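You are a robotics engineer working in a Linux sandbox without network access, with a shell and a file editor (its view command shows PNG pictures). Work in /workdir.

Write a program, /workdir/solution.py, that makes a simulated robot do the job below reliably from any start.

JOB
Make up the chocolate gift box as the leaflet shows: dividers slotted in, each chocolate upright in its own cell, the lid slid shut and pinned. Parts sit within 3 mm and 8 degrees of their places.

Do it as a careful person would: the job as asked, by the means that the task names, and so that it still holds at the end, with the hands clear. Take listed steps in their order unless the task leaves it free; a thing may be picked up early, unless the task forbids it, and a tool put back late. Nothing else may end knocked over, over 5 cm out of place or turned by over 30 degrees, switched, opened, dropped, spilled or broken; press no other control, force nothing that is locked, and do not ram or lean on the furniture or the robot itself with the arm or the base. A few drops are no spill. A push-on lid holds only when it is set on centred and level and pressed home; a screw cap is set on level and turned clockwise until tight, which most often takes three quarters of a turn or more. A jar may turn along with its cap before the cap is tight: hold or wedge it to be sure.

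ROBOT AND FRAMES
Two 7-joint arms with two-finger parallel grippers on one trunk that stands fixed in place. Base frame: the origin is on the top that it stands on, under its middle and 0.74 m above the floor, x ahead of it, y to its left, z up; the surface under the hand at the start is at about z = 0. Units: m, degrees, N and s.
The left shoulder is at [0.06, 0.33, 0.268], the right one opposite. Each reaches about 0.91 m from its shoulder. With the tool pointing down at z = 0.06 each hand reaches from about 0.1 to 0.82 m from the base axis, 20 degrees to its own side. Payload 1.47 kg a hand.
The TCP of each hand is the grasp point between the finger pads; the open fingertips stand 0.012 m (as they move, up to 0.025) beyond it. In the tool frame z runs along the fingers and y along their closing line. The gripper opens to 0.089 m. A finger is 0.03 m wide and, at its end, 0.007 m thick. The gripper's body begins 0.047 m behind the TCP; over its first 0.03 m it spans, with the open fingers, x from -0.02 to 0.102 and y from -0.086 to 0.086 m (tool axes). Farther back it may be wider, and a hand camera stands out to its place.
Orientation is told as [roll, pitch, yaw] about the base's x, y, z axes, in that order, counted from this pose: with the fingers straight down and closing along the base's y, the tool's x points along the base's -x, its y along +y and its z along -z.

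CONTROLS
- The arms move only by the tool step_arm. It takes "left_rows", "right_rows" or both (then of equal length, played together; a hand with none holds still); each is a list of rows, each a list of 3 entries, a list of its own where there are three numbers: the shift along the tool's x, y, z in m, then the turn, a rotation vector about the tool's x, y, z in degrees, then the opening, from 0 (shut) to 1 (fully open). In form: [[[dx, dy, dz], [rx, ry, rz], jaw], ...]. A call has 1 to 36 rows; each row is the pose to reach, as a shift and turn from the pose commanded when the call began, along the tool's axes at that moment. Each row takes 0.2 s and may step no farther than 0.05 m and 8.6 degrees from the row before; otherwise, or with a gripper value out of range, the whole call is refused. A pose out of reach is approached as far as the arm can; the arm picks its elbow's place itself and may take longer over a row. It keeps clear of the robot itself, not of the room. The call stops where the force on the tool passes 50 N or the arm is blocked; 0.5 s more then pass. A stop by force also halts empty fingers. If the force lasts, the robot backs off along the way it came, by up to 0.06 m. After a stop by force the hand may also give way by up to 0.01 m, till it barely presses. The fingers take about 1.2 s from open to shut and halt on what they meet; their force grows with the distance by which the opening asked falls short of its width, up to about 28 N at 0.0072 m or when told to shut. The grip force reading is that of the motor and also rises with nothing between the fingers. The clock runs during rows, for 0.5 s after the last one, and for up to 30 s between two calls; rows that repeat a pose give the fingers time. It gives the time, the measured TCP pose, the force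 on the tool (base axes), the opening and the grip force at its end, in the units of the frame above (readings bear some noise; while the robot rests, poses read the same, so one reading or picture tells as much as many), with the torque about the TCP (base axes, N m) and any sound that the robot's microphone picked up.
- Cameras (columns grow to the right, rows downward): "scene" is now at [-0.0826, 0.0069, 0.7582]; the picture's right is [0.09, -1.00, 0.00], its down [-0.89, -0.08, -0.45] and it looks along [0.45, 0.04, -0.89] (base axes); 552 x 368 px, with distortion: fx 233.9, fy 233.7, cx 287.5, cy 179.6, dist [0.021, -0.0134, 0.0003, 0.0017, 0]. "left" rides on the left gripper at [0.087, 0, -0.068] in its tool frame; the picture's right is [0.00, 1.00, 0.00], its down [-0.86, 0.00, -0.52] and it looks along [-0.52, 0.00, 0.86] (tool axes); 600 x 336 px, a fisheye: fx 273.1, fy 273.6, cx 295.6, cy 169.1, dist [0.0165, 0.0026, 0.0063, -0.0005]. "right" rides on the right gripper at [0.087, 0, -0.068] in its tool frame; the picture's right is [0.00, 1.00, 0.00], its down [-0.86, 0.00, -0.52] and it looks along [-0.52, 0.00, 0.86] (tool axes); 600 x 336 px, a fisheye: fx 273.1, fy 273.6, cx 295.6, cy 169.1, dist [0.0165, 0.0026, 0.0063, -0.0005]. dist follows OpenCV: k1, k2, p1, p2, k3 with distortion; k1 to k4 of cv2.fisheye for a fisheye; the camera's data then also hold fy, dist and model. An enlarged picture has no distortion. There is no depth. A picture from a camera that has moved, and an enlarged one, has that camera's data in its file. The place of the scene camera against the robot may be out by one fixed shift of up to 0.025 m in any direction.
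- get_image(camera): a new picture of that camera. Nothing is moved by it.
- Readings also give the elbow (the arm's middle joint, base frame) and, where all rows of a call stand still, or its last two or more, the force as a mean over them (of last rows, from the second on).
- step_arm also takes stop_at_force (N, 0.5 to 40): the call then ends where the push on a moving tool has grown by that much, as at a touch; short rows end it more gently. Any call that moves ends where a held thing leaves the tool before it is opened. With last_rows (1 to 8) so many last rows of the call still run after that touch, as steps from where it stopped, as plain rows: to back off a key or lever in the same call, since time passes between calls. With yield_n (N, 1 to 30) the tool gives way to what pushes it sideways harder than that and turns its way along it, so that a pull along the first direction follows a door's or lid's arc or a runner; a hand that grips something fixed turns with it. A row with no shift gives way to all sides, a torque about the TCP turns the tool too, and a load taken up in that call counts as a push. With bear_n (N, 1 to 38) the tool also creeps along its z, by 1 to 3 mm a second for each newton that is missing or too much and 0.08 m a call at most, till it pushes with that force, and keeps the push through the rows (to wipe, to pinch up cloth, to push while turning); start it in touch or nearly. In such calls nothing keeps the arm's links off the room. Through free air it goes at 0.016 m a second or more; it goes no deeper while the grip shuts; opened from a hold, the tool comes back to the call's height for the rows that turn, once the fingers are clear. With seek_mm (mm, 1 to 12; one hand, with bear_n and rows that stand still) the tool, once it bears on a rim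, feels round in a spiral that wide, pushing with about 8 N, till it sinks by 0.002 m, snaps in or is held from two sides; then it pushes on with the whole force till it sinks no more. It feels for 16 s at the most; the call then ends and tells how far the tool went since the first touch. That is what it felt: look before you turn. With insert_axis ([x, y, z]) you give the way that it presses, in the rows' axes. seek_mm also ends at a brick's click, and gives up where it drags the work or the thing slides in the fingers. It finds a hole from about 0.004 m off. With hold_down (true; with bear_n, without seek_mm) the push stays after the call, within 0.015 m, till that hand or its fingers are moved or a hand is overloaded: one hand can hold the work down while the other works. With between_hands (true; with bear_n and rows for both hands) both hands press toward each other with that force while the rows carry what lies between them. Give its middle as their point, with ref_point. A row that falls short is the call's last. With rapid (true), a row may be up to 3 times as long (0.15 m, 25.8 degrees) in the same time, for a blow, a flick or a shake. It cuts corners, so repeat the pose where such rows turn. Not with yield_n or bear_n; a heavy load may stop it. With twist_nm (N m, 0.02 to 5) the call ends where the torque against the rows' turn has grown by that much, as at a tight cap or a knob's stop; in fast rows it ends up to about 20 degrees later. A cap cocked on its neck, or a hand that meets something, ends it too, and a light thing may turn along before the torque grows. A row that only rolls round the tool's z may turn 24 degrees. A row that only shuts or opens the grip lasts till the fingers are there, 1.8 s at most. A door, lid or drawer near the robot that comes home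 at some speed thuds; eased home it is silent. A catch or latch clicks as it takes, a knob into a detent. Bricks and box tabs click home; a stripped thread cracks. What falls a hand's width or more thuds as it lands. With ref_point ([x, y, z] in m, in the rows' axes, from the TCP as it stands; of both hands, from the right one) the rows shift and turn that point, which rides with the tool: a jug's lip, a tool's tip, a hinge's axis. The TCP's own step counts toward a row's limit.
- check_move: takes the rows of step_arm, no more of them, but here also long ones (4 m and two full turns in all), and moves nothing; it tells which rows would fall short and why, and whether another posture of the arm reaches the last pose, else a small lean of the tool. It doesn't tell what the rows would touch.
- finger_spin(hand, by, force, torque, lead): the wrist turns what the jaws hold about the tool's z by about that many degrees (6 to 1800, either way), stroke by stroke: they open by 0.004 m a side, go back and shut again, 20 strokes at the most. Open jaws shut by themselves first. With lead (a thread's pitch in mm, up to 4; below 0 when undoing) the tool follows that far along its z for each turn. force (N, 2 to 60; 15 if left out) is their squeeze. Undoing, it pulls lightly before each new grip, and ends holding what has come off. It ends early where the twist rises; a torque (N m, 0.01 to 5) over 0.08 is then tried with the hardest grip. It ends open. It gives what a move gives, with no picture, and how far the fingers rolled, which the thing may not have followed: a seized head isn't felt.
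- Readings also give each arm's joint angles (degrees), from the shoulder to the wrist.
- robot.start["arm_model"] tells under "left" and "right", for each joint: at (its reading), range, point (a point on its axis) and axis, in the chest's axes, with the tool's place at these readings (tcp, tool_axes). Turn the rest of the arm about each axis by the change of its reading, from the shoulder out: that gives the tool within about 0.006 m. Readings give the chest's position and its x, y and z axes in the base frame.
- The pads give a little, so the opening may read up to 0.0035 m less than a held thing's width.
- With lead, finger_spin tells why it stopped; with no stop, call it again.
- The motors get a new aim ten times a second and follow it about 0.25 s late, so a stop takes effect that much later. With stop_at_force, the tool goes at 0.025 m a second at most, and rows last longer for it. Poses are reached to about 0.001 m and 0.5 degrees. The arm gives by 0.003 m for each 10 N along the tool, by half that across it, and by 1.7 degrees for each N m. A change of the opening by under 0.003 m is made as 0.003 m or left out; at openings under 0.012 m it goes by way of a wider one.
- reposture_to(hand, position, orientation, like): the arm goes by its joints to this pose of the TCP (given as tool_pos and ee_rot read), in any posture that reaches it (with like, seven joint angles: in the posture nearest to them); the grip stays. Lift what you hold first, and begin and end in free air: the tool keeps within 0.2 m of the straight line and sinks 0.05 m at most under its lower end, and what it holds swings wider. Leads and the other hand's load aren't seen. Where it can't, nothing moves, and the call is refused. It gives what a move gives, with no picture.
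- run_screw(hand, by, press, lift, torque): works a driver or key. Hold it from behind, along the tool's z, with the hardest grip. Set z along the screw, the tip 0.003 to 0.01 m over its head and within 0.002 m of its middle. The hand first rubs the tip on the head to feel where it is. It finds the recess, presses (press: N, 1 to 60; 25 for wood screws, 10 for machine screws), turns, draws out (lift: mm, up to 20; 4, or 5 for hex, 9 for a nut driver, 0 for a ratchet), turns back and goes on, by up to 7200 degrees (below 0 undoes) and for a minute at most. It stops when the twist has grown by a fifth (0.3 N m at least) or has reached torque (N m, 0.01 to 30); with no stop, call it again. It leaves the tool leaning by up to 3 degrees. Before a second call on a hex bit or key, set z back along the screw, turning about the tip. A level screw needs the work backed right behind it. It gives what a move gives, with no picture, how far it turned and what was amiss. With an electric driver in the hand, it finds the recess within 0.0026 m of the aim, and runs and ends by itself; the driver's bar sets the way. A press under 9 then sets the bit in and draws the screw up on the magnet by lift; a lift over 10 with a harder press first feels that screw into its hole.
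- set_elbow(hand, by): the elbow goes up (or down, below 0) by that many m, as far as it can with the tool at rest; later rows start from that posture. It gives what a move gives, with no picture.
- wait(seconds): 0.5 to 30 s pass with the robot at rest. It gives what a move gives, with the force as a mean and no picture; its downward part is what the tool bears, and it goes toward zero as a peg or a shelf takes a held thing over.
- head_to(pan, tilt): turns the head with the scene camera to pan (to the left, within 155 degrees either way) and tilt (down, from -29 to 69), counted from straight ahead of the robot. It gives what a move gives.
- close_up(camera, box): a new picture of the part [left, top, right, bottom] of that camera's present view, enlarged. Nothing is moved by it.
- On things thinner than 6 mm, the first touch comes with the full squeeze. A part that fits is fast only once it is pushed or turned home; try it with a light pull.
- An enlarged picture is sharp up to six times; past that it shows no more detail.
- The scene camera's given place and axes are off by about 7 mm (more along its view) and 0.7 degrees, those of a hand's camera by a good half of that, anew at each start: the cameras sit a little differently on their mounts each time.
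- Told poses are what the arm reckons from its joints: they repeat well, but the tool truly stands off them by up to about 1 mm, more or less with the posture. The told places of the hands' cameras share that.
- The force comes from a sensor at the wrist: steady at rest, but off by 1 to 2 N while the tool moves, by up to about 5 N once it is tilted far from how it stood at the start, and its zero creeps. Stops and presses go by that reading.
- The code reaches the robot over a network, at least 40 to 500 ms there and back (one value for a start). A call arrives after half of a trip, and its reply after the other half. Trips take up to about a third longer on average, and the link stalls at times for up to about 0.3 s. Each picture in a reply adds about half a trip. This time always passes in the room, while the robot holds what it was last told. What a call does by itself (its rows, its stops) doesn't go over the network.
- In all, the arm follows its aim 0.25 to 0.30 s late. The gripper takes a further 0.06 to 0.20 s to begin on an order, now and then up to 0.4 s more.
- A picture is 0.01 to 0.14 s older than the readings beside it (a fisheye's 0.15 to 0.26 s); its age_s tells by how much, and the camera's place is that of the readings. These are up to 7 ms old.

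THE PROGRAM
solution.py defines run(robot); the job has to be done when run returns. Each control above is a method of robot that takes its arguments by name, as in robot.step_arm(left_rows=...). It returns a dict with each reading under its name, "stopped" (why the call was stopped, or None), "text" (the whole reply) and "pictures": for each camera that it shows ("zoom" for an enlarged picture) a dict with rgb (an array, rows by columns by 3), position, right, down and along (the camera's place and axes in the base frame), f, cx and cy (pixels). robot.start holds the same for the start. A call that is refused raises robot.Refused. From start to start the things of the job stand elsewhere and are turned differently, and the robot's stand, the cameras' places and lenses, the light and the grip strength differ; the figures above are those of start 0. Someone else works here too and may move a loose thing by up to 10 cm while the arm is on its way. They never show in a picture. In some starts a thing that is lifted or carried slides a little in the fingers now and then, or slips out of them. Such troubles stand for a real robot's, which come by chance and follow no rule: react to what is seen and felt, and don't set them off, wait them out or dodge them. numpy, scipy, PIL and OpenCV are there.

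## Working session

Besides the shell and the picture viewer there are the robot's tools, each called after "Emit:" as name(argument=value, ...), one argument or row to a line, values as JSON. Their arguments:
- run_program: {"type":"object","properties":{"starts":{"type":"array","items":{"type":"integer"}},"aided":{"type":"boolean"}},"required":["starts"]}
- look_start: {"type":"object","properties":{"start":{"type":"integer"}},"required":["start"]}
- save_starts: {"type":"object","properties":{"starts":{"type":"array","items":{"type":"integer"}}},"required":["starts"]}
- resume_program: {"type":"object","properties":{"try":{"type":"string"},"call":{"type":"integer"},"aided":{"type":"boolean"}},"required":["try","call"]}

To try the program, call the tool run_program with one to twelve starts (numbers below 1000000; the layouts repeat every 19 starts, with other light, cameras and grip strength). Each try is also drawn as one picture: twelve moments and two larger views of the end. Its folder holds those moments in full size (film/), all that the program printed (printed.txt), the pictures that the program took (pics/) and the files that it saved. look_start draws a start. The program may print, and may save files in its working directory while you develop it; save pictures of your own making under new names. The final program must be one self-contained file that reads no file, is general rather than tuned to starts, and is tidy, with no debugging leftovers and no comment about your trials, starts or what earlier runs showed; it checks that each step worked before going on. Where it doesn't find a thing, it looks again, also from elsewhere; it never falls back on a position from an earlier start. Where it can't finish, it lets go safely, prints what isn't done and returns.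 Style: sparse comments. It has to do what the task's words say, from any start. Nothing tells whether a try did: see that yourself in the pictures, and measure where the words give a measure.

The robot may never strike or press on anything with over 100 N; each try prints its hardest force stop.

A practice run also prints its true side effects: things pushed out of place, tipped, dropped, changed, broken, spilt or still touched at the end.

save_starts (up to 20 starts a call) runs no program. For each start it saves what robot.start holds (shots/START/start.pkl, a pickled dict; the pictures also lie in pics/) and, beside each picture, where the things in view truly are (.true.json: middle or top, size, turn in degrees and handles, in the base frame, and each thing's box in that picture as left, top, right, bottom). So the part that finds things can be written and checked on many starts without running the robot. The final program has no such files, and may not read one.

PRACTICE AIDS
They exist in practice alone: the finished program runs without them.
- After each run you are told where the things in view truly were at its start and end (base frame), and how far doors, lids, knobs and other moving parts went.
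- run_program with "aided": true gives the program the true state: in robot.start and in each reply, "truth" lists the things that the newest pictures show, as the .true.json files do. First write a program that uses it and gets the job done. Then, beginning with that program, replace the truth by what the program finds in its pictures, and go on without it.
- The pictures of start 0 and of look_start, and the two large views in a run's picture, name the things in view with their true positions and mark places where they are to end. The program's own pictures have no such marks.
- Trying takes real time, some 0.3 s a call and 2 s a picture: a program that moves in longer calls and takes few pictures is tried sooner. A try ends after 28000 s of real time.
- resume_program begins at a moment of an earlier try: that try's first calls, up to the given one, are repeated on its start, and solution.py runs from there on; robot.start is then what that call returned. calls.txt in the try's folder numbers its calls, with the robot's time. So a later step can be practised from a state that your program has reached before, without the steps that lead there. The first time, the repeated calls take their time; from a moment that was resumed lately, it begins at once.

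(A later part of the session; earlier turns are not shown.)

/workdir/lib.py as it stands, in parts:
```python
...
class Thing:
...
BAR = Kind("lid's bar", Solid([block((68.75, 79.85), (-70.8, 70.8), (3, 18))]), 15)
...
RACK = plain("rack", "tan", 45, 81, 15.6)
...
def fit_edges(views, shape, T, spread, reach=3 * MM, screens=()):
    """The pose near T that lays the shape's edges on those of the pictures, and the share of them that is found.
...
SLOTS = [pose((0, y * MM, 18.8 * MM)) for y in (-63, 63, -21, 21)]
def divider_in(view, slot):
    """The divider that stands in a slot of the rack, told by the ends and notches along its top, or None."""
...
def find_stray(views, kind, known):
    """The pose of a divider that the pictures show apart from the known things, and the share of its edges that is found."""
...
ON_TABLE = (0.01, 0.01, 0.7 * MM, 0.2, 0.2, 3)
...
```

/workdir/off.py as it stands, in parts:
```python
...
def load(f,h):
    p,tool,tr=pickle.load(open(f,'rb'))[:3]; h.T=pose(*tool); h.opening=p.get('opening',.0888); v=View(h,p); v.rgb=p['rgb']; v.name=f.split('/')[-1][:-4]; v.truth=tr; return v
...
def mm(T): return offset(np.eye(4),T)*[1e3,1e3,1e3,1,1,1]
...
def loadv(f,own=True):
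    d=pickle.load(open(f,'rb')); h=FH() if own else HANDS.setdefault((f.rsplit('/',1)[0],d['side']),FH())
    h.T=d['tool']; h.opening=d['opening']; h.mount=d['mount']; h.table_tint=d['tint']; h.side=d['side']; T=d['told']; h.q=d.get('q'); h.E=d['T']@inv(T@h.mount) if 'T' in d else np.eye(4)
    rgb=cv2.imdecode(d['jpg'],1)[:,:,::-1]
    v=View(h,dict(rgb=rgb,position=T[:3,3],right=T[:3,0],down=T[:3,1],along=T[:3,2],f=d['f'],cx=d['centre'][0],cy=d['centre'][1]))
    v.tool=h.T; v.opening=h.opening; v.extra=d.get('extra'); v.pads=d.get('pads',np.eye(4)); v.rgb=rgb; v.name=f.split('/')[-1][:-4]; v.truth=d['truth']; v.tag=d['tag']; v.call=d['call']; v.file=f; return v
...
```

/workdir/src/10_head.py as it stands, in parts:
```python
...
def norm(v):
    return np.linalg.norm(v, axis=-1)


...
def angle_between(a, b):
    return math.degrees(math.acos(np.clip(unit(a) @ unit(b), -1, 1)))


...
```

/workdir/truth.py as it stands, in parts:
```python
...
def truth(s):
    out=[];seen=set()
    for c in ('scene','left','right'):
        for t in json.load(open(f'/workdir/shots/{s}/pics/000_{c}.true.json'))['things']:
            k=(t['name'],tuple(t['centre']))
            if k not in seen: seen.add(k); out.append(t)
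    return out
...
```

```bash
cd /workdir && cat src/60_handle.py; cat src/dbg0.py src/e9.py src/e11.py off.py sb.sh lg.sh
```

```text
# ---------------------------------------------------------------- handling things

HOVER = 0.05
HEADINGS = np.arange(0, 360, 20)
NEARLY = (2 * MM, 2 * MM, 1.5 * MM, 0.5, 0.5, 1)
PINCHED = (MM, 0.7 * MM, MM, 0.3, 0.5, 0.5)
STANDING = (2 * MM, 2 * MM, 0.1 * MM, 0.2, 0.05, 1)


def moved_with(T, old, new):
    return new @ inv(old) @ T


class Grips:
    """Tool poses in a thing's frame that have a point of it between the fingers: aside from their middle, at a depth from their tips."""

    def __init__(self, point, width, yaws, leans=(0,), asides=(0,), depths=(0,)):
        turns = np.array([pose(point, tool_axes(yaw, lean)) for yaw in yaws for lean in leans])
        slides = np.array([pose((-aside * MM, 0, depth * MM - fingertip(width))) for aside in asides for depth in depths])
        self.poses, self.width = (turns[:, None] @ slides).reshape(-1, 4, 4), width
        self.yaw, self.lean, self.aside, self.depth = np.array(list(itertools.product(yaws, leans, asides, depths)), float).T
        self.costs = np.zeros(len(self.poses))


def plain_grips(thing):
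    """Grips from above on a round thing, whichever way it lies."""
    for width in 2 * thing.shape.radius + np.array([1, 5]) * MM:
        grips = Grips((0, 0, 0), width, range(0, 360, 10), range(-30, 46, 15), (0, -5, 5, -9, 9, -12, 12), (5,))
        grips.poses = inv(thing.T) @ pose(thing.T[:3, 3] if thing.kind is PIN else thing.middle) @ grips.poses
        points = abs(carried(np.linalg.inv(grips.poses), thing.shape.points))
        needed = 2 * np.where(points[..., 0] < 15 * MM, points[..., 1], 0).max(1)
        grips.costs = abs(grips.lean) / 30 + abs(grips.aside) / 5 + np.minimum(abs(needed - width) / MM, 8)
        grips.costs[abs(grips.poses[:, 2, 1]) > (0.8 if thing.kind is PIN else 1)] = np.inf
        yield grips


class Handler(Finder):
    """Takes things up and puts them down."""

    def refit(self, views, thing, spread=NEARLY, screens=(), reach=3 * MM, shifts=((0, 0, 0),), least=0.45):
        fits = [fit_edges(views, thing.shape, thing.T @ pose(shift), spread, reach, screens) for shift in shifts]
        T, share = max(fits, key=lambda fit: fit[1] - 10 * norm(offset(thing.T, fit[0])[:3]))
        note("refit", thing.kind.name, mm(inv(thing.T) @ T), round(share, 2))
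        if share < least:
            raise Setback(f"the {thing.kind.name} is not where it should be")
        thing.T = T

    def crowding(self, poses, gap, without=()):
        """A cost for how near the open hand comes to other things at these poses."""
        costs = np.full(len(poses), np.inf)
        free = np.flatnonzero((poses[:, 2, 2] < -0.4) & (abs(poses[:, 2, 1]) < 0.55))
        for margin, cost in ((1.5 * MM, 4), (4 * MM, 1.5), (9 * MM, 0)):
            free = free[self.hand_clear(poses[free], gap, margin, MM, without)]
            costs[free] = cost + 6 * abs(poses[free, 2, 1])
        return costs

    def approach(self, thing, grips, play):
        """Takes an open hand above the thing; returns the hand and the grip that it is to take."""
        poses, gap = thing.T @ grips.poses, grips.width + play
        costs = grips.costs + self.crowding(poses, gap, [thing, *self.room.all(RACK_FULL)[:thing.kind in DIVIDERS]])
        hand, k = self.with_either_hand(thing, lambda hand: (hand, self.reach(hand, poses, costs, HOVER, gap)))
        hand.rest()
        note("approach", thing.kind.name, hand.side, grips.yaw[k], grips.lean[k], grips.aside[k], grips.depth[k], "cost %.1f" % costs[k])
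        return hand, grips.poses[k]

    def lower(self, hand, goal, last=0.015, force=2.5):
        """Goes down to the goal, feeling its way over the last part; returns how much is left."""
        if hand.aim[2, 3] > goal[2, 3] + last + MM:
            hand.move(raised(goal, last), step=0.015)
        hand.move(goal, step=0.003, stop_at_force=force)
        return hand.T[2, 3] - goal[2, 3] if hand.stopped else 0.0

    def grasp(self, hand, thing, grip, width, squeeze):
        if self.lower(hand, thing.T @ grip, 0.03) > 1.5 * MM:
            raise Setback(f"the fingers met something beside the {thing.kind.name}")
        gap = hand.gap
        hand.jaws(max(0.0, width - squeeze), dwell=4)
        note("grasp", thing.kind.name, round(width, 4), hand.opening, hand.squeeze, hand.force)
        if not hand.gap + 1.2 * MM < hand.opening < width + 4 * MM:
            hand.jaws(gap, dwell=3)
            raise Setback(f"the fingers missed the {thing.kind.name}")
        hand.taken_at = hand.T
        hand.load = Thing(thing.kind, shifted(inv(grip), offset(hand.T, thing.T @ grip)[:3] * (1, 0, 1)))
        self.room.things = [other for other in self.room.things if other is not thing]
        self.lift(hand)

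    def lift(self, hand):
        rise = np.nan_to_num(self.way_out(hand.aim[None], hand.opening, HOVER)[0], posinf=HOVER)
        if hand.move(raised(hand.aim, 0.01), raised(hand.aim, rise), step=0.015):
            raise Setback(f"the {hand.side} hand was stopped as it rose")

    def let_go(self, hand, by):
        hand.load = None
        hand.jaws(hand.opening + by, dwell=3)
        self.lift(hand)

    def put_back(self, hand):
        self.reach(hand, [hand.taken_at], above=HOVER)
        self.lower(hand, hand.taken_at, 0.025)
        self.let_go(hand, 10 * MM)

    def push(self, hand, start, way, yaws, force):
        """Sets the shut fingers' tips at start and pushes along the way, till the force is reached."""
        poses = Grips(start, 0, yaws).poses
        goal = poses[self.reach(hand, poses, above=HOVER, gap=0)]
        if self.lower(hand, goal, 0.03) == 0 or way[2] < 0:
            hand.move(shifted(goal, way), step=0.002, stop_at_force=force)
        hand.move(shifted(hand.aim, -3 * MM * unit(way)))
        self.lift(hand)

    def free_spots(self, hand, radius):
        """Places on the bare table with room around them, where the hand works easily."""
        room = self.room
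        spots = np.array([(x, y, MM) for x in np.arange(0.14, room.high[0] - 0.05, 0.02)
                          for y in np.arange(room.low[1] + 0.1, room.high[1] - 0.1, 0.02)])
        spots = spots[room.headroom(spots, radius) > 0]
        costs = abs(norm((spots - hand.chain.shoulder)[:, :2]) - 0.36) + 0.3 * norm(spots - self.box.middle)
        costs += 0.1 * (room.headroom(spots, radius + 0.025) < 0) + 0.15 * (room.headroom(spots + 0.1 * Z, radius + 0.09) < 0)
        picks = []
        while len(picks) < 6 and np.isfinite(costs).any():
            picks.append(spots[costs.argmin()] * (1, 1, 0))
            costs[norm(spots - picks[-1]) < 0.06] = np.inf
        if not picks:
            raise NoWay("there is no free spot on the table")
        return picks

    def awkwardness(self, spot):
        """For a thing that lies at the spot with its top to each of the headings: how hard it is to take from that side."""
        poses = np.array([pose(spot + 0.03 * Z, tool_axes(side, 48)) for side in HEADINGS])
        easy = np.any([self.postures(hand, poses)[:, 3] < 172 for hand in self.hands], 0) & self.hand_clear(poses, 0.04, above=MM)
        return ndimage.convolve1d(1.0 - easy, (0.5, 1, 2, 1, 0.5), mode="wrap")

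    def set_down(self, hand, tilt_cost=lambda tilt: 0):
        """Puts a round thing on a free spot, at the tilt that costs least and so that it is easy to take again."""
        load, poses, costs = hand.load, [], []
        for lean in range(-40, 66, 5):
            held = Thing(load.kind, pose(axes=tool_axes(0, lean)) @ load.T)
            foot = np.r_[held.middle[:2], apply(held.T, held.shape.points)[:, 2].min()]
            for drop in (0.3, 2, 4, 6, 9, 12):
                poses.append(pose(drop * MM * Z - foot, tool_axes(0, lean)))
                costs.append(tilt_cost(held.tilt) + drop / 3 + abs(lean) / 40)
        spots = self.free_spots(hand, 0.045)
        places = np.array([flat_pose(*spot[:2], yaw) for spot in spots for yaw in HEADINGS])
        poses = (places.reshape(-1, 1, 4, 4) @ poses).reshape(-1, 4, 4)
        costs = np.add.outer(np.arange(len(places)) / 60, costs).ravel() + self.crowding(poses, hand.opening + 12 * MM)
        tops = (poses[:, :3, :3] @ load.T[:3, 2]).reshape(len(spots), -1, 3)
        costs += np.concatenate([(abs(top[:, 2]) < 0.6) * np.interp(heading(top), HEADINGS, self.awkwardness(spot), period=360)
                                 for spot, top in zip(spots, tops)])
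        goal = poses[self.reach(hand, poses, costs, HOVER)]
        self.lower(hand, goal, 0.03, 2)
        thing = Thing(load.kind, hand.T @ load.T)
        note("set down", mm(thing.T)[:3], "tilt %.0f" % thing.tilt, "drop %.1f" % (apply(thing.T, thing.shape.points)[:, 2].min() * 1e3))
        self.let_go(hand, 12 * MM)
        self.room.things.append(thing)
        return thing

    def take_round(self, thing, choices):
        """Takes up a chocolate or the pin, by the first of the choices of grips that allows it; returns the hand."""
        for grips in choices:
            with contextlib.suppress(NoWay):
                hand, grip = self.approach(thing, grips, 9 * MM)
                break
        else:
            raise NoWay(f"there is no room for the fingers beside the {thing.kind.name}")
        seen = Thing(thing.kind, thing.T)
        self.refit([hand.picture_of(thing.middle, 0.04)], seen, (2 * MM, 2 * MM, 2 * MM, 1, 1, 0.01), self.screens(thing), least=0.4)
        sight = seen.T[:3, 3] - apply(hand.T, hand.chain.camera[:3, 3])
        change = seen.T[:3, 3] - thing.T[:3, 3]
        thing.T = shifted(thing.T, change - sight * change[2] / sight[2])
        check(thing)
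        self.grasp(hand, thing, grip, min(grips.width, np.ptp(thing.shape.points @ grip[:3, 1])), (6 if thing.kind is PIN else 4.5) * MM)
        return hand

    def take_upright(self, thing, final_grips, other_grips, tilt_cost):
        """Takes up a round thing by one of its final grips, first setting it down anew for as long as none is possible."""
        for _ in range(5):
            self.with_either_hand(thing, lambda hand: self.inspect(hand, thing))
            with contextlib.suppress(NoWay):
                return self.take_round(thing, final_grips(thing))
            thing = self.set_down(self.take_round(thing, other_grips(thing)), tilt_cost)
        raise Setback(f"the {thing.kind.name} cannot be taken upright")
import time, pickle
np.set_printoptions(precision=2, suppress=True, linewidth=200)
_log = open('log.txt', 'w', buffering=1); _t0 = time.time(); SPY = None
def note(*a): _log.write('%4.0f %4.0f ' % (SPY.last['time_s'] if SPY else 0, time.time() - _t0) + ' '.join(str(x) for x in a) + '\n')
def mm(T): return offset(np.eye(4), T) * [1e3, 1e3, 1e3, 1, 1, 1]
class Spy:
    def __init__(s, robot):
        global SPY
        s.r = robot; s.start = robot.start; s.Refused = robot.Refused; s.truth = robot.start.get('truth'); s.last = robot.start; SPY = s; s.n = 0; s.seen = {}
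    def __getattr__(s, n):
        def f(**k):
            try: r = getattr(s.r, n)(**k)
            except s.Refused as e:
                note('REFUSED', n, str(e)[:200], k.get('hand'), np.array(k.get('position', 0)), np.array(k.get('like', 0))); raise
            s.n += 1
            if 'time_s' in r: s.last = r
            if r.get('truth'): s.truth = r['truth']; s.seen.update({(t['name'], tuple(np.round(t['centre'], 2))): t for t in s.truth})
            if r.get('stopped'): note('  stop', n, s.n, r['stopped'].split(';')[0][:110].replace('the force on the tool changed by as much as was asked', 'touch'))
            return r
        return f
_picture = Hand.picture; _count = itertools.count()
def picture(h, *a):
    v = _picture(h, *a); v.number = next(_count)
    rgb = np.uint8(np.clip(np.round(v.rgb), 0, 255))
    pickle.dump(dict(jpg=cv2.imencode('.png', rgb[:, :, ::-1], [cv2.IMWRITE_PNG_COMPRESSION, 1])[1], told=v.told, f=v.f, centre=v.centre, tool=h.T, opening=h.opening, side=h.side,
                     q=h.q, T=v.T, mount=h.mount, tint=h.table_tint, truth=SPY.truth, call=SPY.n, tag=' '.join(f.name for f in __import__('traceback').extract_stack()[-9:-1])), open('v%03d.pkl' % v.number, 'wb'))
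    return v
Hand.picture = picture; TAG = ['']
_init = View.__init__
def init(v, hand, p): _init(v, hand, p); v.rgb = np.asarray(p['rgb'])
View.__init__ = init
def check(t):
    if not SPY.truth: return
    word = {'lid': 'lid', 'pin': 'pin', 'box': 'box'}.get(t.kind.name, t.kind.name + ('' if 'div' in t.kind.name else ' choc'))
    c = [u for u in SPY.truth if word in u['name'] and 'holder' not in u['name']]
    if c:
        u = min(c, key=lambda u: norm(np.array(u['centre']) - t.middle))
        note('   true-est', t.kind.name, (u['centre'] - t.middle) * 1e3, 'tilt', u['tilt'], round(t.tilt), 'dyaw %.1f' % wrap(u['yaw'] - heading(t.T[:3, 0]), 90) if t.kind not in SMALL else '')
MISPLACE = lambda: 0
import os, traceback
def run(robot):
    key = round(robot.start['left_tool_pos'][0], 4)
    if key in SUBSETS:
        STEPS[:] = [STEPS[k] for k in SUBSETS[key]]; Job.look_twice = lambda s: None
        global MISPLACE
        rng = np.random.default_rng(int(key * 1e4))
    job = Job(Spy(robot)); note(os.getcwd(), robot.start['left_tool_pos'])
    try: job.work()
    except Exception: note('CRASH', traceback.format_exc())
    note('end', 'NOT DONE' if job.to_do else 'done', len(job.done))
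import os, traceback
def drop(hand, goal, dist):
    path = between(hand.aim, goal, 0.035)
    k = int(dist / norm((path[1] - path[0])[:3, 3]))
    rows = hand.rows(path[:k + 3]); 
    for r in list(rows.values())[0][min(k, len(path) - 1):]: r[2] = 0.3
    hand.load = None; hand.gap = 0.3 * FULL_OPENING
    hand.read(hand.robot.step_arm(**rows)); hand.aim = hand.T; hand.jaws(0.03); hand.rest(1.5)
def run(robot):
    job = Job(Spy(robot)); rng = np.random.default_rng(int(robot.start['left_tool_pos'][0] * 1e4))
    Job.look_twice = lambda s: None
    job.get_ready()
    for kind, place in STEPS[:4] + STEPS[13:14]:
        try:
            hand = job.take_lid() if kind is LID else job.take_divider(kind)
            old = [t['centre'] for t in SPY.seen.values()]
            goal = min(job.box.T @ turns_of(place, 180) @ inv(hand.load.T), key=lambda T: norm(offset(T, hand.T)[3:]))
            if kind is LID: drop(hand, shifted(goal, 0.03 * Z + job.box.T[:3, 0] * rng.uniform(0.09, 0.15) + X * rng.uniform(-.05, .05)), 1)
            else: drop(hand, shifted(goal, 0.065 * Z), rng.choice([0, 0, 0.04, 0.08, 0.12, 0.2]))
            job.survey()
            ts = [t for t in SPY.seen.values() if kind.name in t['name'] and all(norm(np.subtract(t['centre'], o)) > 0.002 for o in old)]
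            note('DROP', kind.name, ts)
            if ts:
                t = ts[-1]; c = np.array(t['centre']); c[2] = 0.01
                vs = [job.look_down_on(job.loose(RACK), 0.13), job.look(hand, c, 0.12, 0.25, (0, 10))]
                for s in (90, -90): vs.append(job.look(hand, c, 0.12, 0.25, (30, 20), lambda eye, side: abs(wrap(side - t['yaw'] - s)) / 15))
                pickle.dump((t, [v.number for v in job.views + vs], [(x.kind.name, x.T) for x in job.room.things]), open('drop%03d.pkl' % vs[0].number, 'wb'))
        except (Setback, robot.Refused) as e: note('SETBACK', e); job.get_ready()
from lib import *
import pickle,glob,time,sys
from truth import truth
np.set_printoptions(precision=2,suppress=True,linewidth=180)
class FH:
    def __init__(s): s.mount=np.eye(4); s.white=None; s.q=None; s.E=np.eye(4)
    def error(s,q): return s.E
def load(f,h):
    p,tool,tr=pickle.load(open(f,'rb'))[:3]; h.T=pose(*tool); h.opening=p.get('opening',.0888); v=View(h,p); v.rgb=p['rgb']; v.name=f.split('/')[-1][:-4]; v.truth=tr; return v
def draw(v,items,out=None):
    im=v.rgb[:,:,::-1].copy()
    for T,sh in items:
        P=apply(T,sh.points); P=P[v.sees(P,[(a,b.blocks) for a,b in items])]
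        for p in v.project(P): cv2.circle(im,tuple(np.round(p*16).astype(int)),10,(0,255,0),-1,cv2.LINE_AA,4)
    cv2.imwrite(out or f'/workdir/tmp/fit_{v.name}.png',im)
def mm(T): return offset(np.eye(4),T)*[1e3,1e3,1e3,1,1,1]
import lib
def note(*a): print(*a)
lib.note=note; lib.mm=mm
HANDS={}
def loadv(f,own=True):
    d=pickle.load(open(f,'rb')); h=FH() if own else HANDS.setdefault((f.rsplit('/',1)[0],d['side']),FH())
    h.T=d['tool']; h.opening=d['opening']; h.mount=d['mount']; h.table_tint=d['tint']; h.side=d['side']; T=d['told']; h.q=d.get('q'); h.E=d['T']@inv(T@h.mount) if 'T' in d else np.eye(4)
    rgb=cv2.imdecode(d['jpg'],1)[:,:,::-1]
    v=View(h,dict(rgb=rgb,position=T[:3,3],right=T[:3,0],down=T[:3,1],along=T[:3,2],f=d['f'],cx=d['centre'][0],cy=d['centre'][1]))
    v.tool=h.T; v.opening=h.opening; v.extra=d.get('extra'); v.pads=d.get('pads',np.eye(4)); v.rgb=rgb; v.name=f.split('/')[-1][:-4]; v.truth=d['truth']; v.tag=d['tag']; v.call=d['call']; v.file=f; return v
class Fake:
    class Refused(Exception): pass
    def __init__(s,n): s.start=pickle.load(open(f'/workdir/shots/{n}/start.pkl','rb'))
def world(run,first,last,n):
    """a Job with the room as the saved survey views first..last show it"""
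    j=Job(Fake(n)); vs=[loadv(f'runs/{run}/v{k:03d}.pkl') for k in (1,3)]
    (_,j.room.low[1]),j.room.high=table_extent(vs,j.room)
    j.views=[loadv(f'runs/{run}/v{k:03d}.pkl') for k in range(first,last+1)]
    o=lib.note; lib.note=lambda *a:0; j.take_stock(); lib.note=o
    for h in j.hands: h.q=j.parking(h); h.T=h.aim=h.chain.forward(h.q)[0][0]
    return j
def tags(run,word):
    return [int(f[-7:-4]) for f in sorted(glob.glob(f'runs/{run}/v*.pkl')) if word in pickle.load(open(f,'rb'))['tag']]
#!/bin/bash
# sb.sh 018 : setbacks of all starts of a run
for r in runs/$1_*; do echo "== ${r#runs/}"; ./lg.sh ${r#runs/} 'SETBACK|GAVE|CRASH|Error| end |TWICE' 110 | sed 's/SETBACK //' | uniq -c -f1 | sed -E 's/^ +1 //; s/^ +([0-9]+) /\1x /'; done
#!/bin/bash
# lg.sh run [pattern] : log without the survey lines
grep -vE "^ *[0-9]+ +[0-9]+ (box|leaflet|rack|lid|slab|pin holder|moss|toadstool|acorn|pin|snowdrop|stump) [0-9.]+ \[[^]]*\]$|box_in|slot " runs/$1/log.txt | grep -E "${2:-.}" | sed -E 's/^ *([0-9]+) +[0-9]+ /\1 /; s/  +/ /g' | cut -c1-${3:-170}
```

```bash
cd /workdir && cat src/70_job.py
```

```text
# ---------------------------------------------------------------- the job

# The fingertips stay above the dividers, at this height.
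TIP_LEVEL = 25.9 * MM


def turns_of(T, step):
    return np.array([T @ flat_pose(0, 0, yaw) for yaw in range(0, 360, step)])


def wall_clearance(poses, gap):
    """How far the fingers stay from the box at these tool poses in its frame."""
    points = hand_points(round(gap, 3))[0]
    points = carried(poses, points[points[:, 2] > 0])[:, :, None]
    return norm(points - np.clip(points, *BOX.shape.blocks.swapaxes(0, 1))).min((1, 2))


def wall_costs(poses, gap, ample):
    clearance = wall_clearance(poses, gap)
    return np.where(clearance > 0.3 * MM, np.maximum(0, ample - clearance) / MM, np.inf)


def cell_poses(place, held, width):
    """Tool poses in the box's frame for letting a chocolate go above its place, and their costs."""
    poses = turns_of(place, 5) @ inv(held)
    poses[:, 2, 3] = TIP_LEVEL + fingertip(width)
    return poses, wall_costs(poses, width + 2 * MM, 5 * MM)


def righting_grips(thing):
    """Grips by which a chocolate can be stood up, then any."""
    grips = Grips(-3 * MM * Z, 2 * thing.shape.radius, range(0, 360, 15), range(-180, 180, 5), (0, -5, 5, -9, 9), (4, 7))
    lean = np.clip(grips.lean, -35, 60)
    fall = (15 + grips.aside * np.sign(lean)) * np.sin(np.radians(abs(lean))) + grips.depth * np.cos(np.radians(lean)) - 8
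    grips.costs = abs(grips.lean - lean) / 5 + np.maximum(fall, 0) / 3 + abs(grips.aside) / 10 + abs(lean) / 60 - grips.depth / 6
    yield grips
    yield from plain_grips(thing)


class Job(Handler):
    def __init__(self, robot):
        super().__init__(robot)
        self.done, self.to_do = [], list(STEPS)
        self.attempt = 0

    def contents(self):
        return [Thing(BAR if kind is LID else kind, self.box.T @ place) for kind, place in self.done]

    def loose(self, kind):
        """The thing of this kind that lies most freely, or another one after two attempts."""
        things = sorted(self.room.all(kind), key=lambda t: sum(self.room.headroom(t.middle[None], r, [t])[0] < 0 for r in (0.02, 0.03, 0.04)))
        if not things:
            raise Setback(f"no {kind.name} is to be seen")
        return things[self.attempt // 2 % len(things)]

    def look_twice(self):
        """Looks closely where the survey shows too many of a kind, and behind the large things if it shows too few."""
        surplus = {kind: len(self.room.all(kind)) - sum(step[0] is kind for step in self.to_do) for kind in SMALL}
        doubtful = [kind for kind in SMALL if surplus[kind] > 0] + [BOX, RACK, HOLDER, LID, SLAB] * (min(surplus.values()) < 0)
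        for thing in self.room.all(*doubtful):
            with contextlib.suppress(NoWay):
                self.views.append(self.look_down_on(thing, 0.08 if thing.kind in SMALL else 0.18))
        if doubtful:
            note("LOOK TWICE", {k.name: v for k, v in surplus.items() if v})
            self.take_stock()

    def free_hands(self):
        for hand in self.hands:
            if hand.T[2, 3] < 0.09:
                self.lift(hand)
        for hand in self.hands:
            if hand.load and hand.load.kind in SMALL:
                self.set_down(hand)
            elif hand.load:
                self.put_back(hand)

    def get_ready(self):
        """Frees the hands and finds everything anew."""
        self.free_hands()
        if self.left.table_tint is None:
            self.find_table()
        self.survey()
        for hand in (self.left, self.right):
            if not hand.calibrated:
                self.calibrate(hand)
                self.take_stock()
        self.look_twice()
        self.with_either_hand(self.box, self.find_box)
        self.room.things += [thing for thing in self.contents() if thing.kind is BAR]

    def sight_load(self, hand, views, spread, **how):
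        """Measures the held thing and the box in the same pictures; returns the thing."""
        held = Thing(hand.load.kind, hand.T @ hand.load.T)
        self.refit(views, held, spread, screens_of([self.box]), **how)
        self.refit(views, self.box, screens=screens_of([held, *self.contents()][held.kind is LID:]))
        hand.load.T = inv(hand.T) @ held.T
        check(held)
        return held

    # Dividers

    def divider_in_rack(self, kind):
        """Tells the dividers in the rack's slots apart by the ends and notches along their tops."""
        rack = self.loose(RACK)
        view = self.look_down_on(rack, 0.13)
        rack.T = self.spot([view], RACK, range(0, 180, 5), rack.middle)[0].T
        self.refit([view], rack, ON_TABLE)
        run, shifts = np.arange(-0.1, 0.1, 0.25 * MM), np.arange(-0.018, 0.018, 0.25 * MM)
        marks = [(kind.shape.half - 0.3 * MM, 5, 1)] + [(notch, 25, 2) for notch in kind.shape.notches_on_top]
        found = []
        for y in (-0.063, 0.063, -0.021, 0.021):
            top = apply(rack.T, run[:, None] * X + (0, y, 0.0286) + grid(ys=(-0.6, 0, 0.6))[:, None])
            slope = norm(np.gradient(sample(view.image, view.project(top)).mean(0), axis=0))
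            scores = np.min([weight * np.interp(shifts + sign * at, run, ndimage.maximum_filter1d(slope, window))
                             for at, window, weight in marks for sign in (-1, 1)], 0)
            note("slot", y, round(4 * scores.max(), 2))
            if scores.max() > 0.04:
                found.append(rack.T @ pose((shifts[scores.argmax()], y, 0)))
        if not found:
            raise Setback(f"no {kind.name} is in the rack")
        T = found[self.attempt // 2 % len(found)]
        return Thing(kind, flat_pose(*T[:2, 3], heading(T[:3, 0]), 0.0188))

    def take_divider(self, kind):
        divider = self.divider_in_rack(kind)
        grips = Grips((0, 0, 0), 3 * MM, (0, 180), range(-30, 31, 10), (0,), (1.3, 0, -2, -4, -6))
        grips.costs = abs(grips.lean) / 3 - grips.depth
        hand, grip = self.approach(divider, grips, 17 * MM)
        view = hand.picture(np.array([0, -0.2, 1]), 25)
        self.refit([view], divider, STANDING, screens_of(self.room.all(RACK)), 1.5 * MM, grid(range(-2, 3)))
        self.grasp(hand, divider, grip, grips.width, grips.width)
        return hand

    def slot_divider(self, kind, place):
        hand = self.take_divider(kind)
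        places = turns_of(place, 180)
        place = places[self.reach(hand, self.box.T @ places @ inv(hand.load.T), above=0.065)]
        hand.rest()

        def sight(end_in_view=True):
            view = hand.picture(np.array([0, -0.03, 1]), 33)
            held = Thing(kind, fit_edges([view], kind.shape, hand.T @ hand.load.T, PINCHED, MM)[0])
            if end_in_view and norm(slide := slide_of(view, held)) > 1.8 * MM:
                note("  SLIDE", slide[0] * 1e3)
                hand.load.T = inv(hand.T) @ held.T @ pose(slide)
            held = self.sight_load(hand, [view], PINCHED, reach=MM, shifts=grid((0, -1, 1), zs=(0, -2, -4)) if end_in_view else grid())
            note("  rel", mm(inv(self.box.T @ place) @ held.T))
            return moved_with(hand.T, held.T, self.box.T @ place)

        hand.move(shifted(sight(), 0.048 * Z), step=0.004, stop_at_force=3)
        goal = sight()
        for k in range(8):
            left = hand.T[2, 3] - goal[2, 3]
            if k % 2:
                here = hand.T
                hand.move(*[turned(shifted(here, (0.7 + 0.15 * k) * MM * toward(a) - MM * Z), 0.3 * math.sin(a / 35) * Z, here[:3, 3])
                            for a in range(0, 720, 45)], here)
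                goal = shifted(here, -left * Z)
            else:
                left += 2 * MM * (k > 0)
                hand.move(shifted(goal, left * Z))
            heights = np.r_[np.arange(left, min(left - 4 * MM, 0.029), -MM), np.arange(min(left - 4 * MM, 0.029), -4 * MM, -1.5 * MM)]
            hand.move(*[shifted(goal, h * Z) for h in heights], stop_at_force=3)
            note("down", k, "left %.1f" % ((hand.T[2, 3] - goal[2, 3]) / MM))
            if hand.T[2, 3] - goal[2, 3] < min(3 + 3 * k, 12) * MM:
                self.let_go(hand, 8 * MM)
                return hand
            goal = sight(hand.T[2, 3] - goal[2, 3] > 0.028)
        raise Setback(f"the {kind.name} does not go into its slots")

    def seat_divider(self, hand, divider, place):
        """Presses down on the half of a divider that stands higher."""
        top = max(apply(divider.T, grid((-45, 45), zs=(9.85,))), key=lambda point: point[2])
        self.push(hand, top + 5 * MM * Z, (0.022 - top[2] - 5 * MM) * Z, heading(divider.T[:3, 0]) + np.array([0, 180]), 8)

    # Chocolates

    def packing_grips(self, thing, place):
        """Grips that can put a chocolate straight into its cell."""
        if thing.tilt < 35:
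            shape, z = thing.shape, HOLDS[thing.kind] - WAIST
            width = 2 * max(np.interp(z, shape.z, shape.r), shape.r[shape.z > z].max())
            grips = Grips(z * Z, width, range(0, 360, 10), (0,), (0, -3, 3, -7, 7, -10, 10))
            for k, aside in enumerate(grips.aside[:7]):
                poses, costs = cell_poses(place, inv(grips.poses[k]), width)
                fine = np.isfinite(costs)
                reached = [np.isfinite(self.postures(hand, self.box.T @ poses[fine])[:, 0]) for hand in self.hands]
                grips.costs[grips.aside == aside] = abs(aside) / 4 + min(costs[fine][reached[0] & reached[1]], default=np.inf)
            yield grips

    def pack_chocolate(self, kind, place):
        steady = math.degrees(math.atan2(kind.shape.r[0], WAIST)) - 12
        hand = self.take_upright(self.loose(kind), lambda thing: self.packing_grips(thing, place), righting_grips,
                                 lambda tilt: tilt / 5 if tilt < steady else 12 + abs(tilt - 100) / 10)
        poses, costs = cell_poses(place, hand.load.T, hand.opening)
        goal = poses[self.reach(hand, self.box.T @ poses, costs, HOVER)]
        hand.rest()
        self.sight_load(hand, [hand.picture(np.array([0, 0.05, 1]), 33)], (2 * MM, 2 * MM, 0.7 * MM, 2, 2, 0.01))
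        miss = (place - goal @ hand.load.T)[:3, 3] * (1, 1, 0) + MISPLACE()
        goals = np.array([shifted(goal, share * miss) for share in np.linspace(1, 0, 6)])
        goal = goals[np.minimum(wall_clearance(goals, hand.opening + 2 * MM), 0.3 * MM).argmax()]
        note("  miss", miss * 1e3, "clear", wall_clearance(goal[None], hand.opening + 2 * MM) * 1e3)
        left = self.lower(hand, self.box.T @ goal, 0.035, 2)
        note("  left", round(left * 1e3, 1), mm(inv(self.box.T @ place) @ hand.T @ hand.load.T)[:3])
        if left > 5 * MM:
            raise Setback(f"the {kind.name} does not go into its cell")
        self.let_go(hand, 2 * MM)
        return hand

    def centre_chocolate(self, hand, thing, place):
        """Pinches a chocolate's top and draws it to the middle of its cell."""
        z = TIP_LEVEL - place[2, 3]
        grips = Grips(z * Z, 2 * np.interp(z, thing.shape.z, thing.shape.r), range(0, 360, 15), (0,), range(-12, 13, 2))
        miss = (inv(self.box.T) @ thing.T - place)[:3, 3] * (1, 1, 0)
        poses, gap = shifted(place, miss) @ grips.poses, grips.width + 3 * MM
        costs = wall_costs(poses, gap, 2 * MM) + wall_costs(place @ grips.poses, gap, 2 * MM) + (grips.aside / 8) ** 2
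        k = self.reach(hand, self.box.T @ poses, costs - 2 * abs(poses[:, :3, 1] @ unit(miss)), HOVER, gap)
        if self.lower(hand, self.box.T @ poses[k], 0.025, 2) < 3 * MM:
            hand.jaws(grips.width - 6 * MM, dwell=3)
            note("pinch", thing.kind.name, grips.aside[k], miss @ poses[k][:3, :3] * 1e3, round(grips.width, 4), hand.opening, hand.squeeze, hand.force)
            hand.move(self.box.T @ place @ grips.poses[k], step=MM)
            note("  drawn", hand.opening, hand.squeeze, hand.force)
            hand.jaws(gap, dwell=3)
        self.lift(hand)

    # Lid and pin

    def take_lid(self):
        self.room.things = [thing for thing in self.room.things if thing.kind is not RACK_FULL]
        lid = self.loose(LID)
        view = self.look_down_on(lid, 0.14)
        lid.T = self.spot([view], LID, range(0, 360, 4), lid.middle)[0].T
        self.refit([view], lid, ON_TABLE)
        grips = Grips((PIN_X, 0, 4 * MM), 11.1 * MM, (90, 270), range(-30, 31, 5), (0,), np.arange(0, -8, -1.3))
        grips.costs = abs(grips.lean) / 3 - grips.depth + np.where(15 * np.sin(np.radians(abs(grips.lean))) + grips.depth < 0.1, 0, np.inf)
        hand, grip = self.approach(lid, grips, 14 * MM)
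        self.refit([hand.picture(np.array([0, -0.1, 1]), 33)], lid, STANDING)
        self.grasp(hand, lid, grip, grips.width, grips.width)
        return hand

    def slide_lid(self, kind, place):
        """Sets the lid's front edge on the ledge in the mouth of the grooves and pushes it home."""
        hand = self.take_lid()
        load = hand.load

        def at(out, up=0, dip=0, aside=0):
            lid = shifted(place, np.array([out, aside, up]) * MM)
            return self.box.T @ turned(lid, -dip * Y, apply(lid, -0.0755 * X)) @ inv(load.T)

        def sight():
            views = [hand.picture_of(apply(hand.T @ load.T, x * X), 0.09) for x in (0.05, -0.09)]
            self.sight_load(hand, views, (MM, MM, MM, 0.5, 1, 0.5), shifts=grid(ys=(0, -4, 4), zs=(0, -4)))

        self.reach(hand, [at(149, 0, 2)], above=0.03)
        hand.rest()
        for aside in (0, 1.2, -1.2, 2.4, -2.4):
            sight()
            hand.move(at(149, 9, 2, aside), step=0.005)
            if self.lower(hand, at(149, -1, 2, aside), force=2) < 3.5 * MM:
                break
            hand.move(at(149, 9, 2, aside))
        else:
            raise Setback("the lid does not come down on its ledge")
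        way = [(140, -0.5, 2), (125, 0, 1), (100,), (80,), (60,)]
        for k, stage in enumerate(way):
            before = self.box.middle
            stuck = hand.move(at(*stage), step=0.004, stop_at_force=8)
            view = hand.picture_of(apply(self.box.T, (0.04, 0, 0.04)), 0.09)
            self.refit([view], self.box, screens=screens_of([Thing(BAR, hand.T @ load.T), *self.contents()]),
                       shifts=grid(range(-24, 1, 4)), least=0)
            note("lid", stage[0], hand.force, mm(inv(self.box.T @ place) @ hand.T @ load.T))
            if stuck or norm(self.box.middle - before) > 6 * MM:
                hand.move(*[at(*stage) for stage in way[k::-1]], at(155, 0, 2), step=0.005, stop_at_force=15)
                raise Setback("the lid sticks in its grooves")
        # Loose between the fingers, the lid finds its own height.
        hand.load = None
        hand.jaws(hand.opening + 5 * MM, dwell=3)
        hand.move(at(-4), step=0.004, stop_at_force=8)
        note("lid home", hand.force, hand.opening)
        self.let_go(hand, 6 * MM)
        self.room.things.append(Thing(BAR, self.box.T @ place))
        return hand

    def push_lid(self, hand, lid, place):
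        out = offset(self.box.T @ place, lid.T)[0]
        self.push(hand, apply(lid.T, (0.091, 0, 0.012)), -(out + 6 * MM) * lid.T[:3, 0], heading(lid.T[:3, 1]) + np.array([0, 180]), 8)

    def set_pin(self, kind, place):
        grips = Grips(-2 * MM * Z, 18 * MM, range(0, 360, 15), range(-35, 21, 5), (0, -4, 4, -7, 7, -10, 10), (3, 5))
        grips.costs = abs(grips.lean) / 30 + abs(grips.aside) / 5 - grips.depth / 3
        hand = self.take_upright(self.loose(PIN), lambda pin: [grips], plain_grips, lambda tilt: abs(tilt - 78) / 5)
        places = turns_of(shifted(place, 9 * MM * Z), 10)
        poses = self.box.T @ places @ inv(hand.load.T)
        place = places[self.reach(hand, poses, self.crowding(poses, hand.opening + 8 * MM), 0.04)]
        hand.rest()
        held = self.sight_load(hand, [hand.picture(Z, 33)], (2 * MM, 2 * MM, 0.7 * MM, 4, 4, 0.01))
        goal = moved_with(hand.T, held.T, self.box.T @ place)
        for aside in grid((0, 2.5, -2.5, 5, -5)):
            trial = shifted(goal, rot(heading(goal[:3, 0]) * Z) @ aside)
            hand.move(shifted(trial, 0.028 * Z), step=0.01)
            left = self.lower(hand, trial, 0.03)
            note("pin left", round(left * 1e3, 1), hand.force)
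            if left < 5 * MM:
                self.let_go(hand, 8 * MM)
                return hand
            hand.move(shifted(trial, 0.028 * Z), step=0.01)
        raise Setback("the pin does not go into its hole")

    def press_pin(self, hand, pin, place):
        self.push(hand, apply(pin.T, 0.012 * Z), (place[2, 3] - pin.T[2, 3] - 7 * MM) * Z, range(0, 360, 15), 8)

    # The steps

    def measure(self, hand, kind, place):
        """The part as it sits at its place in the box, or None if it is not there."""
        diagonal = heading(self.box.T[:3, 0]) + 45
        target = apply(self.box.T, place[:3, 3] * (0.5, 0.5, 1) + 0.04 * X * (kind is LID))
        views = []
        for _ in range(2):
            views.append(self.look(hand, target, 0.105, 0.22, (20, 12), lambda eye, side: abs(wrap(side - diagonal, 90)) / 10
                                   + sum(40 * (0.15 - norm(eye - view.eye)) for view in views)))
        part = Thing(BAR if kind is LID else kind, self.box.T @ place)
        self.refit(views, self.box, screens=screens_of([part, *self.contents()]), shifts=grid((0, -4, 4), (0, -4, 4)))
        part.T = self.box.T @ place
        if kind in DIVIDERS:
            spread, shifts = (0.5 * MM, 0.5 * MM, 2 * MM, 2, 3, 0.3), grid(zs=range(0, 21, 3))
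        elif kind is LID:
            spread, shifts = (3 * MM, MM, 0.5 * MM, 0.3, 0.3, 0.3), grid(range(0, 61, 3))
        elif kind is PIN:
            spread, shifts = (MM, MM, 3 * MM, 2, 2, 0.01), grid(zs=range(0, 16, 3))
        else:
            spread, shifts = (3 * MM, 3 * MM, 0.3 * MM, 1, 1, 0.01), grid(range(-6, 7, 3), range(-6, 7, 3))
        least = 0.44 if kind in SMALL else 0.78 if kind is LID else 0.55
        with contextlib.suppress(Setback):
            self.refit(views, part, spread, screens_of([self.box, *self.contents()]), 2.5 * MM, shifts, least)
            note("CHECK", kind.name, mm(inv(self.box.T @ place) @ part.T))
            check(part)
            return part
        return None

    def settle(self, hand, kind, place):
        """Tells whether the part is in the box, and nudges it to its place if it is a little off."""
        nudge = {LONG: self.seat_divider, SHORT: self.seat_divider, LID: self.push_lid, PIN: self.press_pin}.get(kind, self.centre_chocolate)
        for allowed in (1.8, 1.8, 2.2, 2.6, 3):
            part = self.measure(hand, kind, place)
            if part is None:
                return False
            ends = grid((-60, 60)) if kind in DIVIDERS else grid()
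            if norm(apply(part.T, ends) - apply(self.box.T @ place, ends)).max() < allowed * MM:
                return True
            nudge(hand, part, place)
        raise Setback(f"the {kind.name} does not sit in its place")

    def add(self, kind, place):
        put_in = {LONG: self.slot_divider, SHORT: self.slot_divider, LID: self.slide_lid, PIN: self.set_pin}.get(kind, self.pack_chocolate)
        if self.attempt or not self.done:
            self.get_ready()
        if self.attempt and self.settle(self.hands[self.attempt % 2], kind, place):
            return
        if not self.settle(put_in(kind, place), kind, place):
            raise Setback(f"the {kind.name} is not to be seen in its place")

    def work(self):
        while self.to_do and self.attempt < 6:
            try:
                note("STEP", self.to_do[0][0].name, mm(self.to_do[0][1])[:2])
                self.add(*self.to_do[0])
                self.done.append(self.to_do.pop(0))
                self.attempt = 0
            except (Setback, self.robot.Refused) as setback:
                note("SETBACK", setback)
                self.attempt += 1
        with contextlib.suppress(Setback):
            self.free_hands()
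        for hand in self.hands:
            with contextlib.suppress(Setback):
                if hand.load:
                    self.lower(hand, shifted(hand.aim, -hand.aim[2, 3] * Z), 1.0)
                    self.let_go(hand, 10 * MM)
                self.park(hand)
```

```bash
cd /workdir && cat tmp/stray.py; ls runs | tail -30; cat truth.py; python3 - <<'E'
from off import *
for n in range(19):
    t=truth(n)
    print(n,[(k[:9],np.round(np.array(v['centre'][:2])*1e3).astype(int).tolist(),round(v['yaw'])) for k,v in (t.items() if isinstance(t,dict) else [(u['name'],u) for u in t]) if any(w in k for w in ('rack','gift box','lid'))])
E
```

```text
from off import *
K={k.name:k for k in vars(lib).values() if isinstance(k,Kind)}
lib.note=lambda *a: N.append(a[-1])
ims=[]
for f in sorted(glob.glob('runs/022_*/drop*.pkl')):
    t,n,th=pickle.load(open(f,'rb')); N=[]
    if 'lid' in t['name']: continue
    kind=K[t['name']]; vs=[loadv(f'{f[:-11]}v{k:03d}.pkl') for k in n[4:]]
    known=[Thing(K[a],T) for a,T in th if a in('box','rack','pin holder','leaflet')]+[Thing(BAR,T) for a,T in th if a=='lid']
    rack=[k for k in known if k.kind is RACK][0]; rack.T,sh=fit_edges(vs[:1],RACK.shape,rack.T,ON_TABLE)
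    ins=[divider_in(vs[0],rack.T@s) for s in SLOTS]; known+=[d for d in ins if d]
    if any(d and norm(d.T[:3,3]-t['centre'])<.004 for d in ins): print(f[14:-12],n[-2],'in slot'); continue
    t0=time.time(); tries=0
    try:
      for tries in range(3):
        T,share=find_stray(vs[1:],kind,known)
        u=min([u for v in vs for u in v.truth if 'divider' in u['name']],key=lambda u:norm(u['centre']-T[:3,3]))
        if norm(np.subtract(u['centre'],t['centre']))<.003 or norm(u['centre']-T[:3,3])>.008: break
        known.append(Thing(K[u['name']],pose(u['centre'],T[:3,:3])))
    except Setback as e: print(f,e); continue
    print(f[14:-12],n[-2],''.join(d.kind.name[0] if d else '-' for d in ins),'rack %.2f'%sh,tries,(t['centre']-T[:3,3])*1e3,t['tilt'],round(angle_between(T[:3,2],Z)),N[-1],'%.1fs'%((time.time()-t0)/(tries+1)))
018_start15
018_start17
018_start23
018_start5
018_start6
018_start7
018_start8
018_start9
019_start14
020_start14
020_start4
021_start10
021_start11
021_start12
021_start13
021_start14
021_start15
021_start16
021_start17
021_start18
021_start4
021_start5
021_start6
022_start0
022_start1
022_start12
022_start16
022_start3
022_start7
022_start9
import json,numpy as np
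def truth(s):
    out=[];seen=set()
    for c in ('scene','left','right'):
        for t in json.load(open(f'/workdir/shots/{s}/pics/000_{c}.true.json'))['things']:
            k=(t['name'],tuple(t['centre']))
            if k not in seen: seen.add(k); out.append(t)
    return out
if __name__=='__main__':
  for s in range(19):
    T=truth(s)
    print('==',s,len(T))
    L=[]
    for t in T:
        n=t['name']
        if 'divider' in n: continue
        ex={k:v for k,v in t.items() if k not in('name','centre','size','yaw','tilt','foot_top_z','box')}
        c=t['centre']
        sh=n.split()[0][:5] if 'pin' not in n else 'PIN'
        L.append(f"{sh}({c[0]*1000:.0f},{c[1]*1000:.0f},{c[2]*1000:.0f})"+(f"y{t['yaw']:.0f}" if sh in('woode','slidi','PIN') or t['tilt'] else '')+(f" T{t['tilt']}" if t['tilt'] else '')+(str(ex) if ex else ''))
    print(' '.join(L))
    print('   ',' '.join(f"{t['name'][0]}({t['centre'][0]*1000:.0f},{t['centre'][1]*1000:.0f},{t['centre'][2]*1000:.0f})y{t['yaw']:.0f}T{t['tilt']}" for t in T if 'divider' in t['name']))
0 [('sliding l', [338, -130], -96)]
1 [('sliding l', [251, -250], -82)]
2 [('sliding l', [322, -292], -96)]
3 [('sliding l', [293, -131], -84)]
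4 [('sliding l', [228, -306], -89)]
5 [('sliding l', [295, -260], -93)]
6 [('sliding l', [243, -205], -89)]
7 [('sliding l', [394, -241], -68)]
8 [('sliding l', [335, -225], -90)]
9 [('sliding l', [298, -222], 24)]
10 [('sliding l', [397, -244], -87)]
11 [('sliding l', [242, -328], -97)]
12 [('sliding l', [346, -209], -93)]
13 [('sliding l', [317, -422], -99)]
14 [('sliding l', [392, -130], -78)]
15 [('sliding l', [392, -223], -94)]
16 [('sliding l', [271, -234], -89)]
17 [('sliding l', [348, -223], -90)]
18 [('sliding l', [262, -405], -89)]
```

```bash
cd /workdir && python3 - <<'E'
from off import *
for n in range(19):
    t=truth(n)
    d=[u for u in t if 'divider' in u['name']]; b=[u for u in t if u['name'].startswith('wood')][0]
    print(n,'box',np.round(np.array(b['centre'][:2])*1e3),round(b['yaw']),'rack',np.round(np.mean([u['centre'][:2] for u in d],0)*1e3) if d else None, round(d[0]['yaw']) if d else None)
E
cat > tmp/stray2.py <<'E'
from off import *
K={k.name:k for k in vars(lib).values() if isinstance(k,Kind)}
lib.note=lambda *a: N.append(a[-1])
o=lib.stray_signs
def ss(v,k):
    s=o(v,k); s[[0,-1]]=s[:,[0,-1]]=0; return s
lib.stray_signs=ss
for f in sorted(glob.glob('runs/022_*/drop*.pkl')):
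    t,n,th=pickle.load(open(f,'rb')); N=[]
    if 'lid' in t['name']: continue
    kind=K[t['name']]; vs=[loadv(f'{f[:-11]}v{k:03d}.pkl') for k in n]
    known=[Thing(K[a],T) for a,T in th if a in('box','rack','pin holder','leaflet')]+[Thing(BAR,T) for a,T in th if a=='lid']
    rack=[k for k in known if k.kind is RACK][0]; rack.T,sh=fit_edges(vs[4:5],RACK.shape,rack.T,ON_TABLE)
    ins=[divider_in(vs[4],rack.T@s) for s in SLOTS]; known+=[d for d in ins if d]
    if any(d and norm(d.T[:3,3]-t['centre'])<.004 for d in ins): continue
    t0=time.time()
    try: T,share=find_stray(vs[:5],kind,known)
    except Setback as e: print(f,e); continue
    u=min([u for v in vs for u in v.truth if 'divider' in u['name']],key=lambda u:norm(u['centre']-T[:3,3]))
    print(f[14:-12],n[-2],''.join(d.kind.name[0] if d else '-' for d in ins),np.round((u['centre']-T[:3,3])*1e3),u['name']==t['name'],u['tilt'],round(angle_between(T[:3,2],Z)),N[-1],'%.1fs'%((time.time()-t0)))
E
python3 tmp/stray2.py
```

```text
0 box [369.  66.] -88 rack [ 335. -333.] -112
1 box [331. -38.] -93 rack [ 404. -452.] -58
2 box [289. -95.] -93 rack [ 371. -501.] -96
3 box [348.  58.] -93 rack [ 396. -322.] -84
4 box [ 185. -104.] -88 rack [ 178. -527.] -103
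5 box [283. -75.] -85 rack [ 421. -466.] -65
6 box [365. -25.] -94 rack [ 244. -410.] -62
7 box [368. -41.] -91 rack [ 375. -441.] -79
8 box [373. -45.] -90 rack [ 247. -403.] -76
9 box [348. -26.] -90 rack [ 393. -429.] -116
10 box [348. -26.] -90 rack [ 398. -438.] -61
11 box [ 278. -129.] -98 rack [ 201. -522.] -68
12 box [354. -27.] -88 rack [ 248. -394.] -82
13 box [ 301. -231.] -90 rack [ 358. -611.] -101
14 box [347.  57.] -91 rack [ 384. -341.] -110
15 box [344. -32.] -83 rack [ 321. -420.] -93
16 box [345. -33.] -87 rack [ 304. -436.] -79
17 box [322. -25.] -68 rack [ 338. -416.] -58
18 box [ 298. -226.] -90 rack [ 341. -633.] -64
0 39 s-sl [ 0. -0. -0.] True 10 171 [0.69, 0.71, 0.31, 0.25] 8.3s
0 49 --sl [ 0. -0. -0.] True 93 92 [0.54, 0.53, 0.59, 0.68] 8.5s
0 59 ---l [ 0. -0.  0.] True 93 99 [0.28, 0.31, 0.26, 0.26] 8.4s
1 39 s-sl [-0. -0. -1.] True 90 86 [0.48, 0.45, 0.58, 0.66] 8.0s
1 49 --sl [ 1. -2. -1.] False 90 89 [0.46, 0.53, 0.43, 0.51] 8.5s
12 29 s-sl [-1.  0. -4.] True 92 102 [0.58, 0.6, 0.51, 0.58] 8.5s
12 39 s-s- [-0. -0. -6.] True 92 96 [0.54, 0.57, 0.54, 0.57] 8.6s
12 49 --s- [-1.  1. -6.] False 92 89 [0.41, 0.39, 0.46, 0.44] 8.8s
16 29 s-sl [ 0. -0. -2.] True 0 180 [0.77, 0.81, 0.45, 0.5] 8.8s
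16 46 --sl [1. 1. 0.] True 90 93 [0.77, 0.8, 0.78, 0.8] 8.5s
16 56 ---l [1. 1. 0.] True 90 90 [0.79, 0.84, 0.83, 0.79] 8.6s
3 29 s-sl [ 356. -791.   -9.] True 0 25 [0.47, 0.44, 0.22, 0.22] 7.9s
3 39 s-s- [ 3.  1. -1.] True 0 20 [0.36, 0.35, 0.3, 0.28] 8.4s
3 59 --s- [ 0.  1. -2.] True 95 90 [0.64, 0.6, 0.63, 0.63] 8.6s
7 29 s-sl [1. 1. 7.] True 9 174 [0.49, 0.56, 0.32, 0.33] 8.3s
7 46 --sl [-0. -1. -1.] True 90 88 [0.54, 0.5, 0.67, 0.66] 8.1s
7 56 ---l [-1. -1. -1.] True 90 88 [0.41, 0.36, 0.67, 0.6] 8.4s
9 29 s-sl [0. 0. 0.] True 90 96 [0.21, 0.19, 0.65, 0.68] 8.6s
9 39 s-s- [1. 1. 1.] True 90 88 [0.31, 0.34, 0.42, 0.31] 8.9s
9 49 --s- [-1. -1. -1.] True 91 91 [0.54, 0.59, 0.62, 0.68] 8.1s
9 59 ---- [-0. -0. -1.] True 91 90 [0.52, 0.51, 0.65, 0.58] 7.7s
```

```bash
cd /workdir && cat > tmp/lid.py <<'E'
from off import *
K={k.name:k for k in vars(lib).values() if isinstance(k,Kind)}
ims=[]
for f in sorted(glob.glob('runs/022_*/drop*.pkl')):
    t,n,th=pickle.load(open(f,'rb')); N=[]
    if 'lid' not in t['name']: continue
    vs=[loadv(f'{f[:-11]}v{k:03d}.pkl') for k in n[5:]]
    L=[T for a,T in th if a=='lid']
    print(f,n[5:],np.array(t['centre'])*1e3,t['yaw'],t['tilt'],mm(L[0])[[0,1,5]] if L else None)
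    ims.append(cv2.resize(vs[1].rgb[:,:,::-1],(400,400)))
ims.append(ims[0]*0)
cv2.imwrite('tmp/m.png',np.vstack([np.hstack(ims[:4]),np.hstack(ims[4:8])]))
E
python3 tmp/lid.py
```

```text
runs/022_start0/drop067.pkl [68, 69, 70] [334. -52.  37.] -91.0 22 [333.89 -45.   -91.  ]
runs/022_start1/drop063.pkl [64, 65, 66] [ 286. -155.   36.] -95.0 21 [ 286.95 -149.95  -94.  ]
runs/022_start12/drop064.pkl [65, 66, 67] [ 381. -154.   35.] -87.0 20 [ 380.84 -149.    -87.  ]
runs/022_start16/drop064.pkl [65, 66, 67] [ 374. -164.   35.] -81.0 20 [ 374.11 -158.95  -82.  ]
runs/022_start3/drop067.pkl [68, 69, 70] [310. -85.  31.] -91.0 17 [309.89 -81.95 -90.  ]
runs/022_start7/drop064.pkl [65, 66, 67] [ 355. -203.    9.] -94.0 0 [ 356. -200.  -94.]
runs/022_start9/drop067.pkl [68, 69, 70] [ 333. -158.   34.] 90.0 17 None
```

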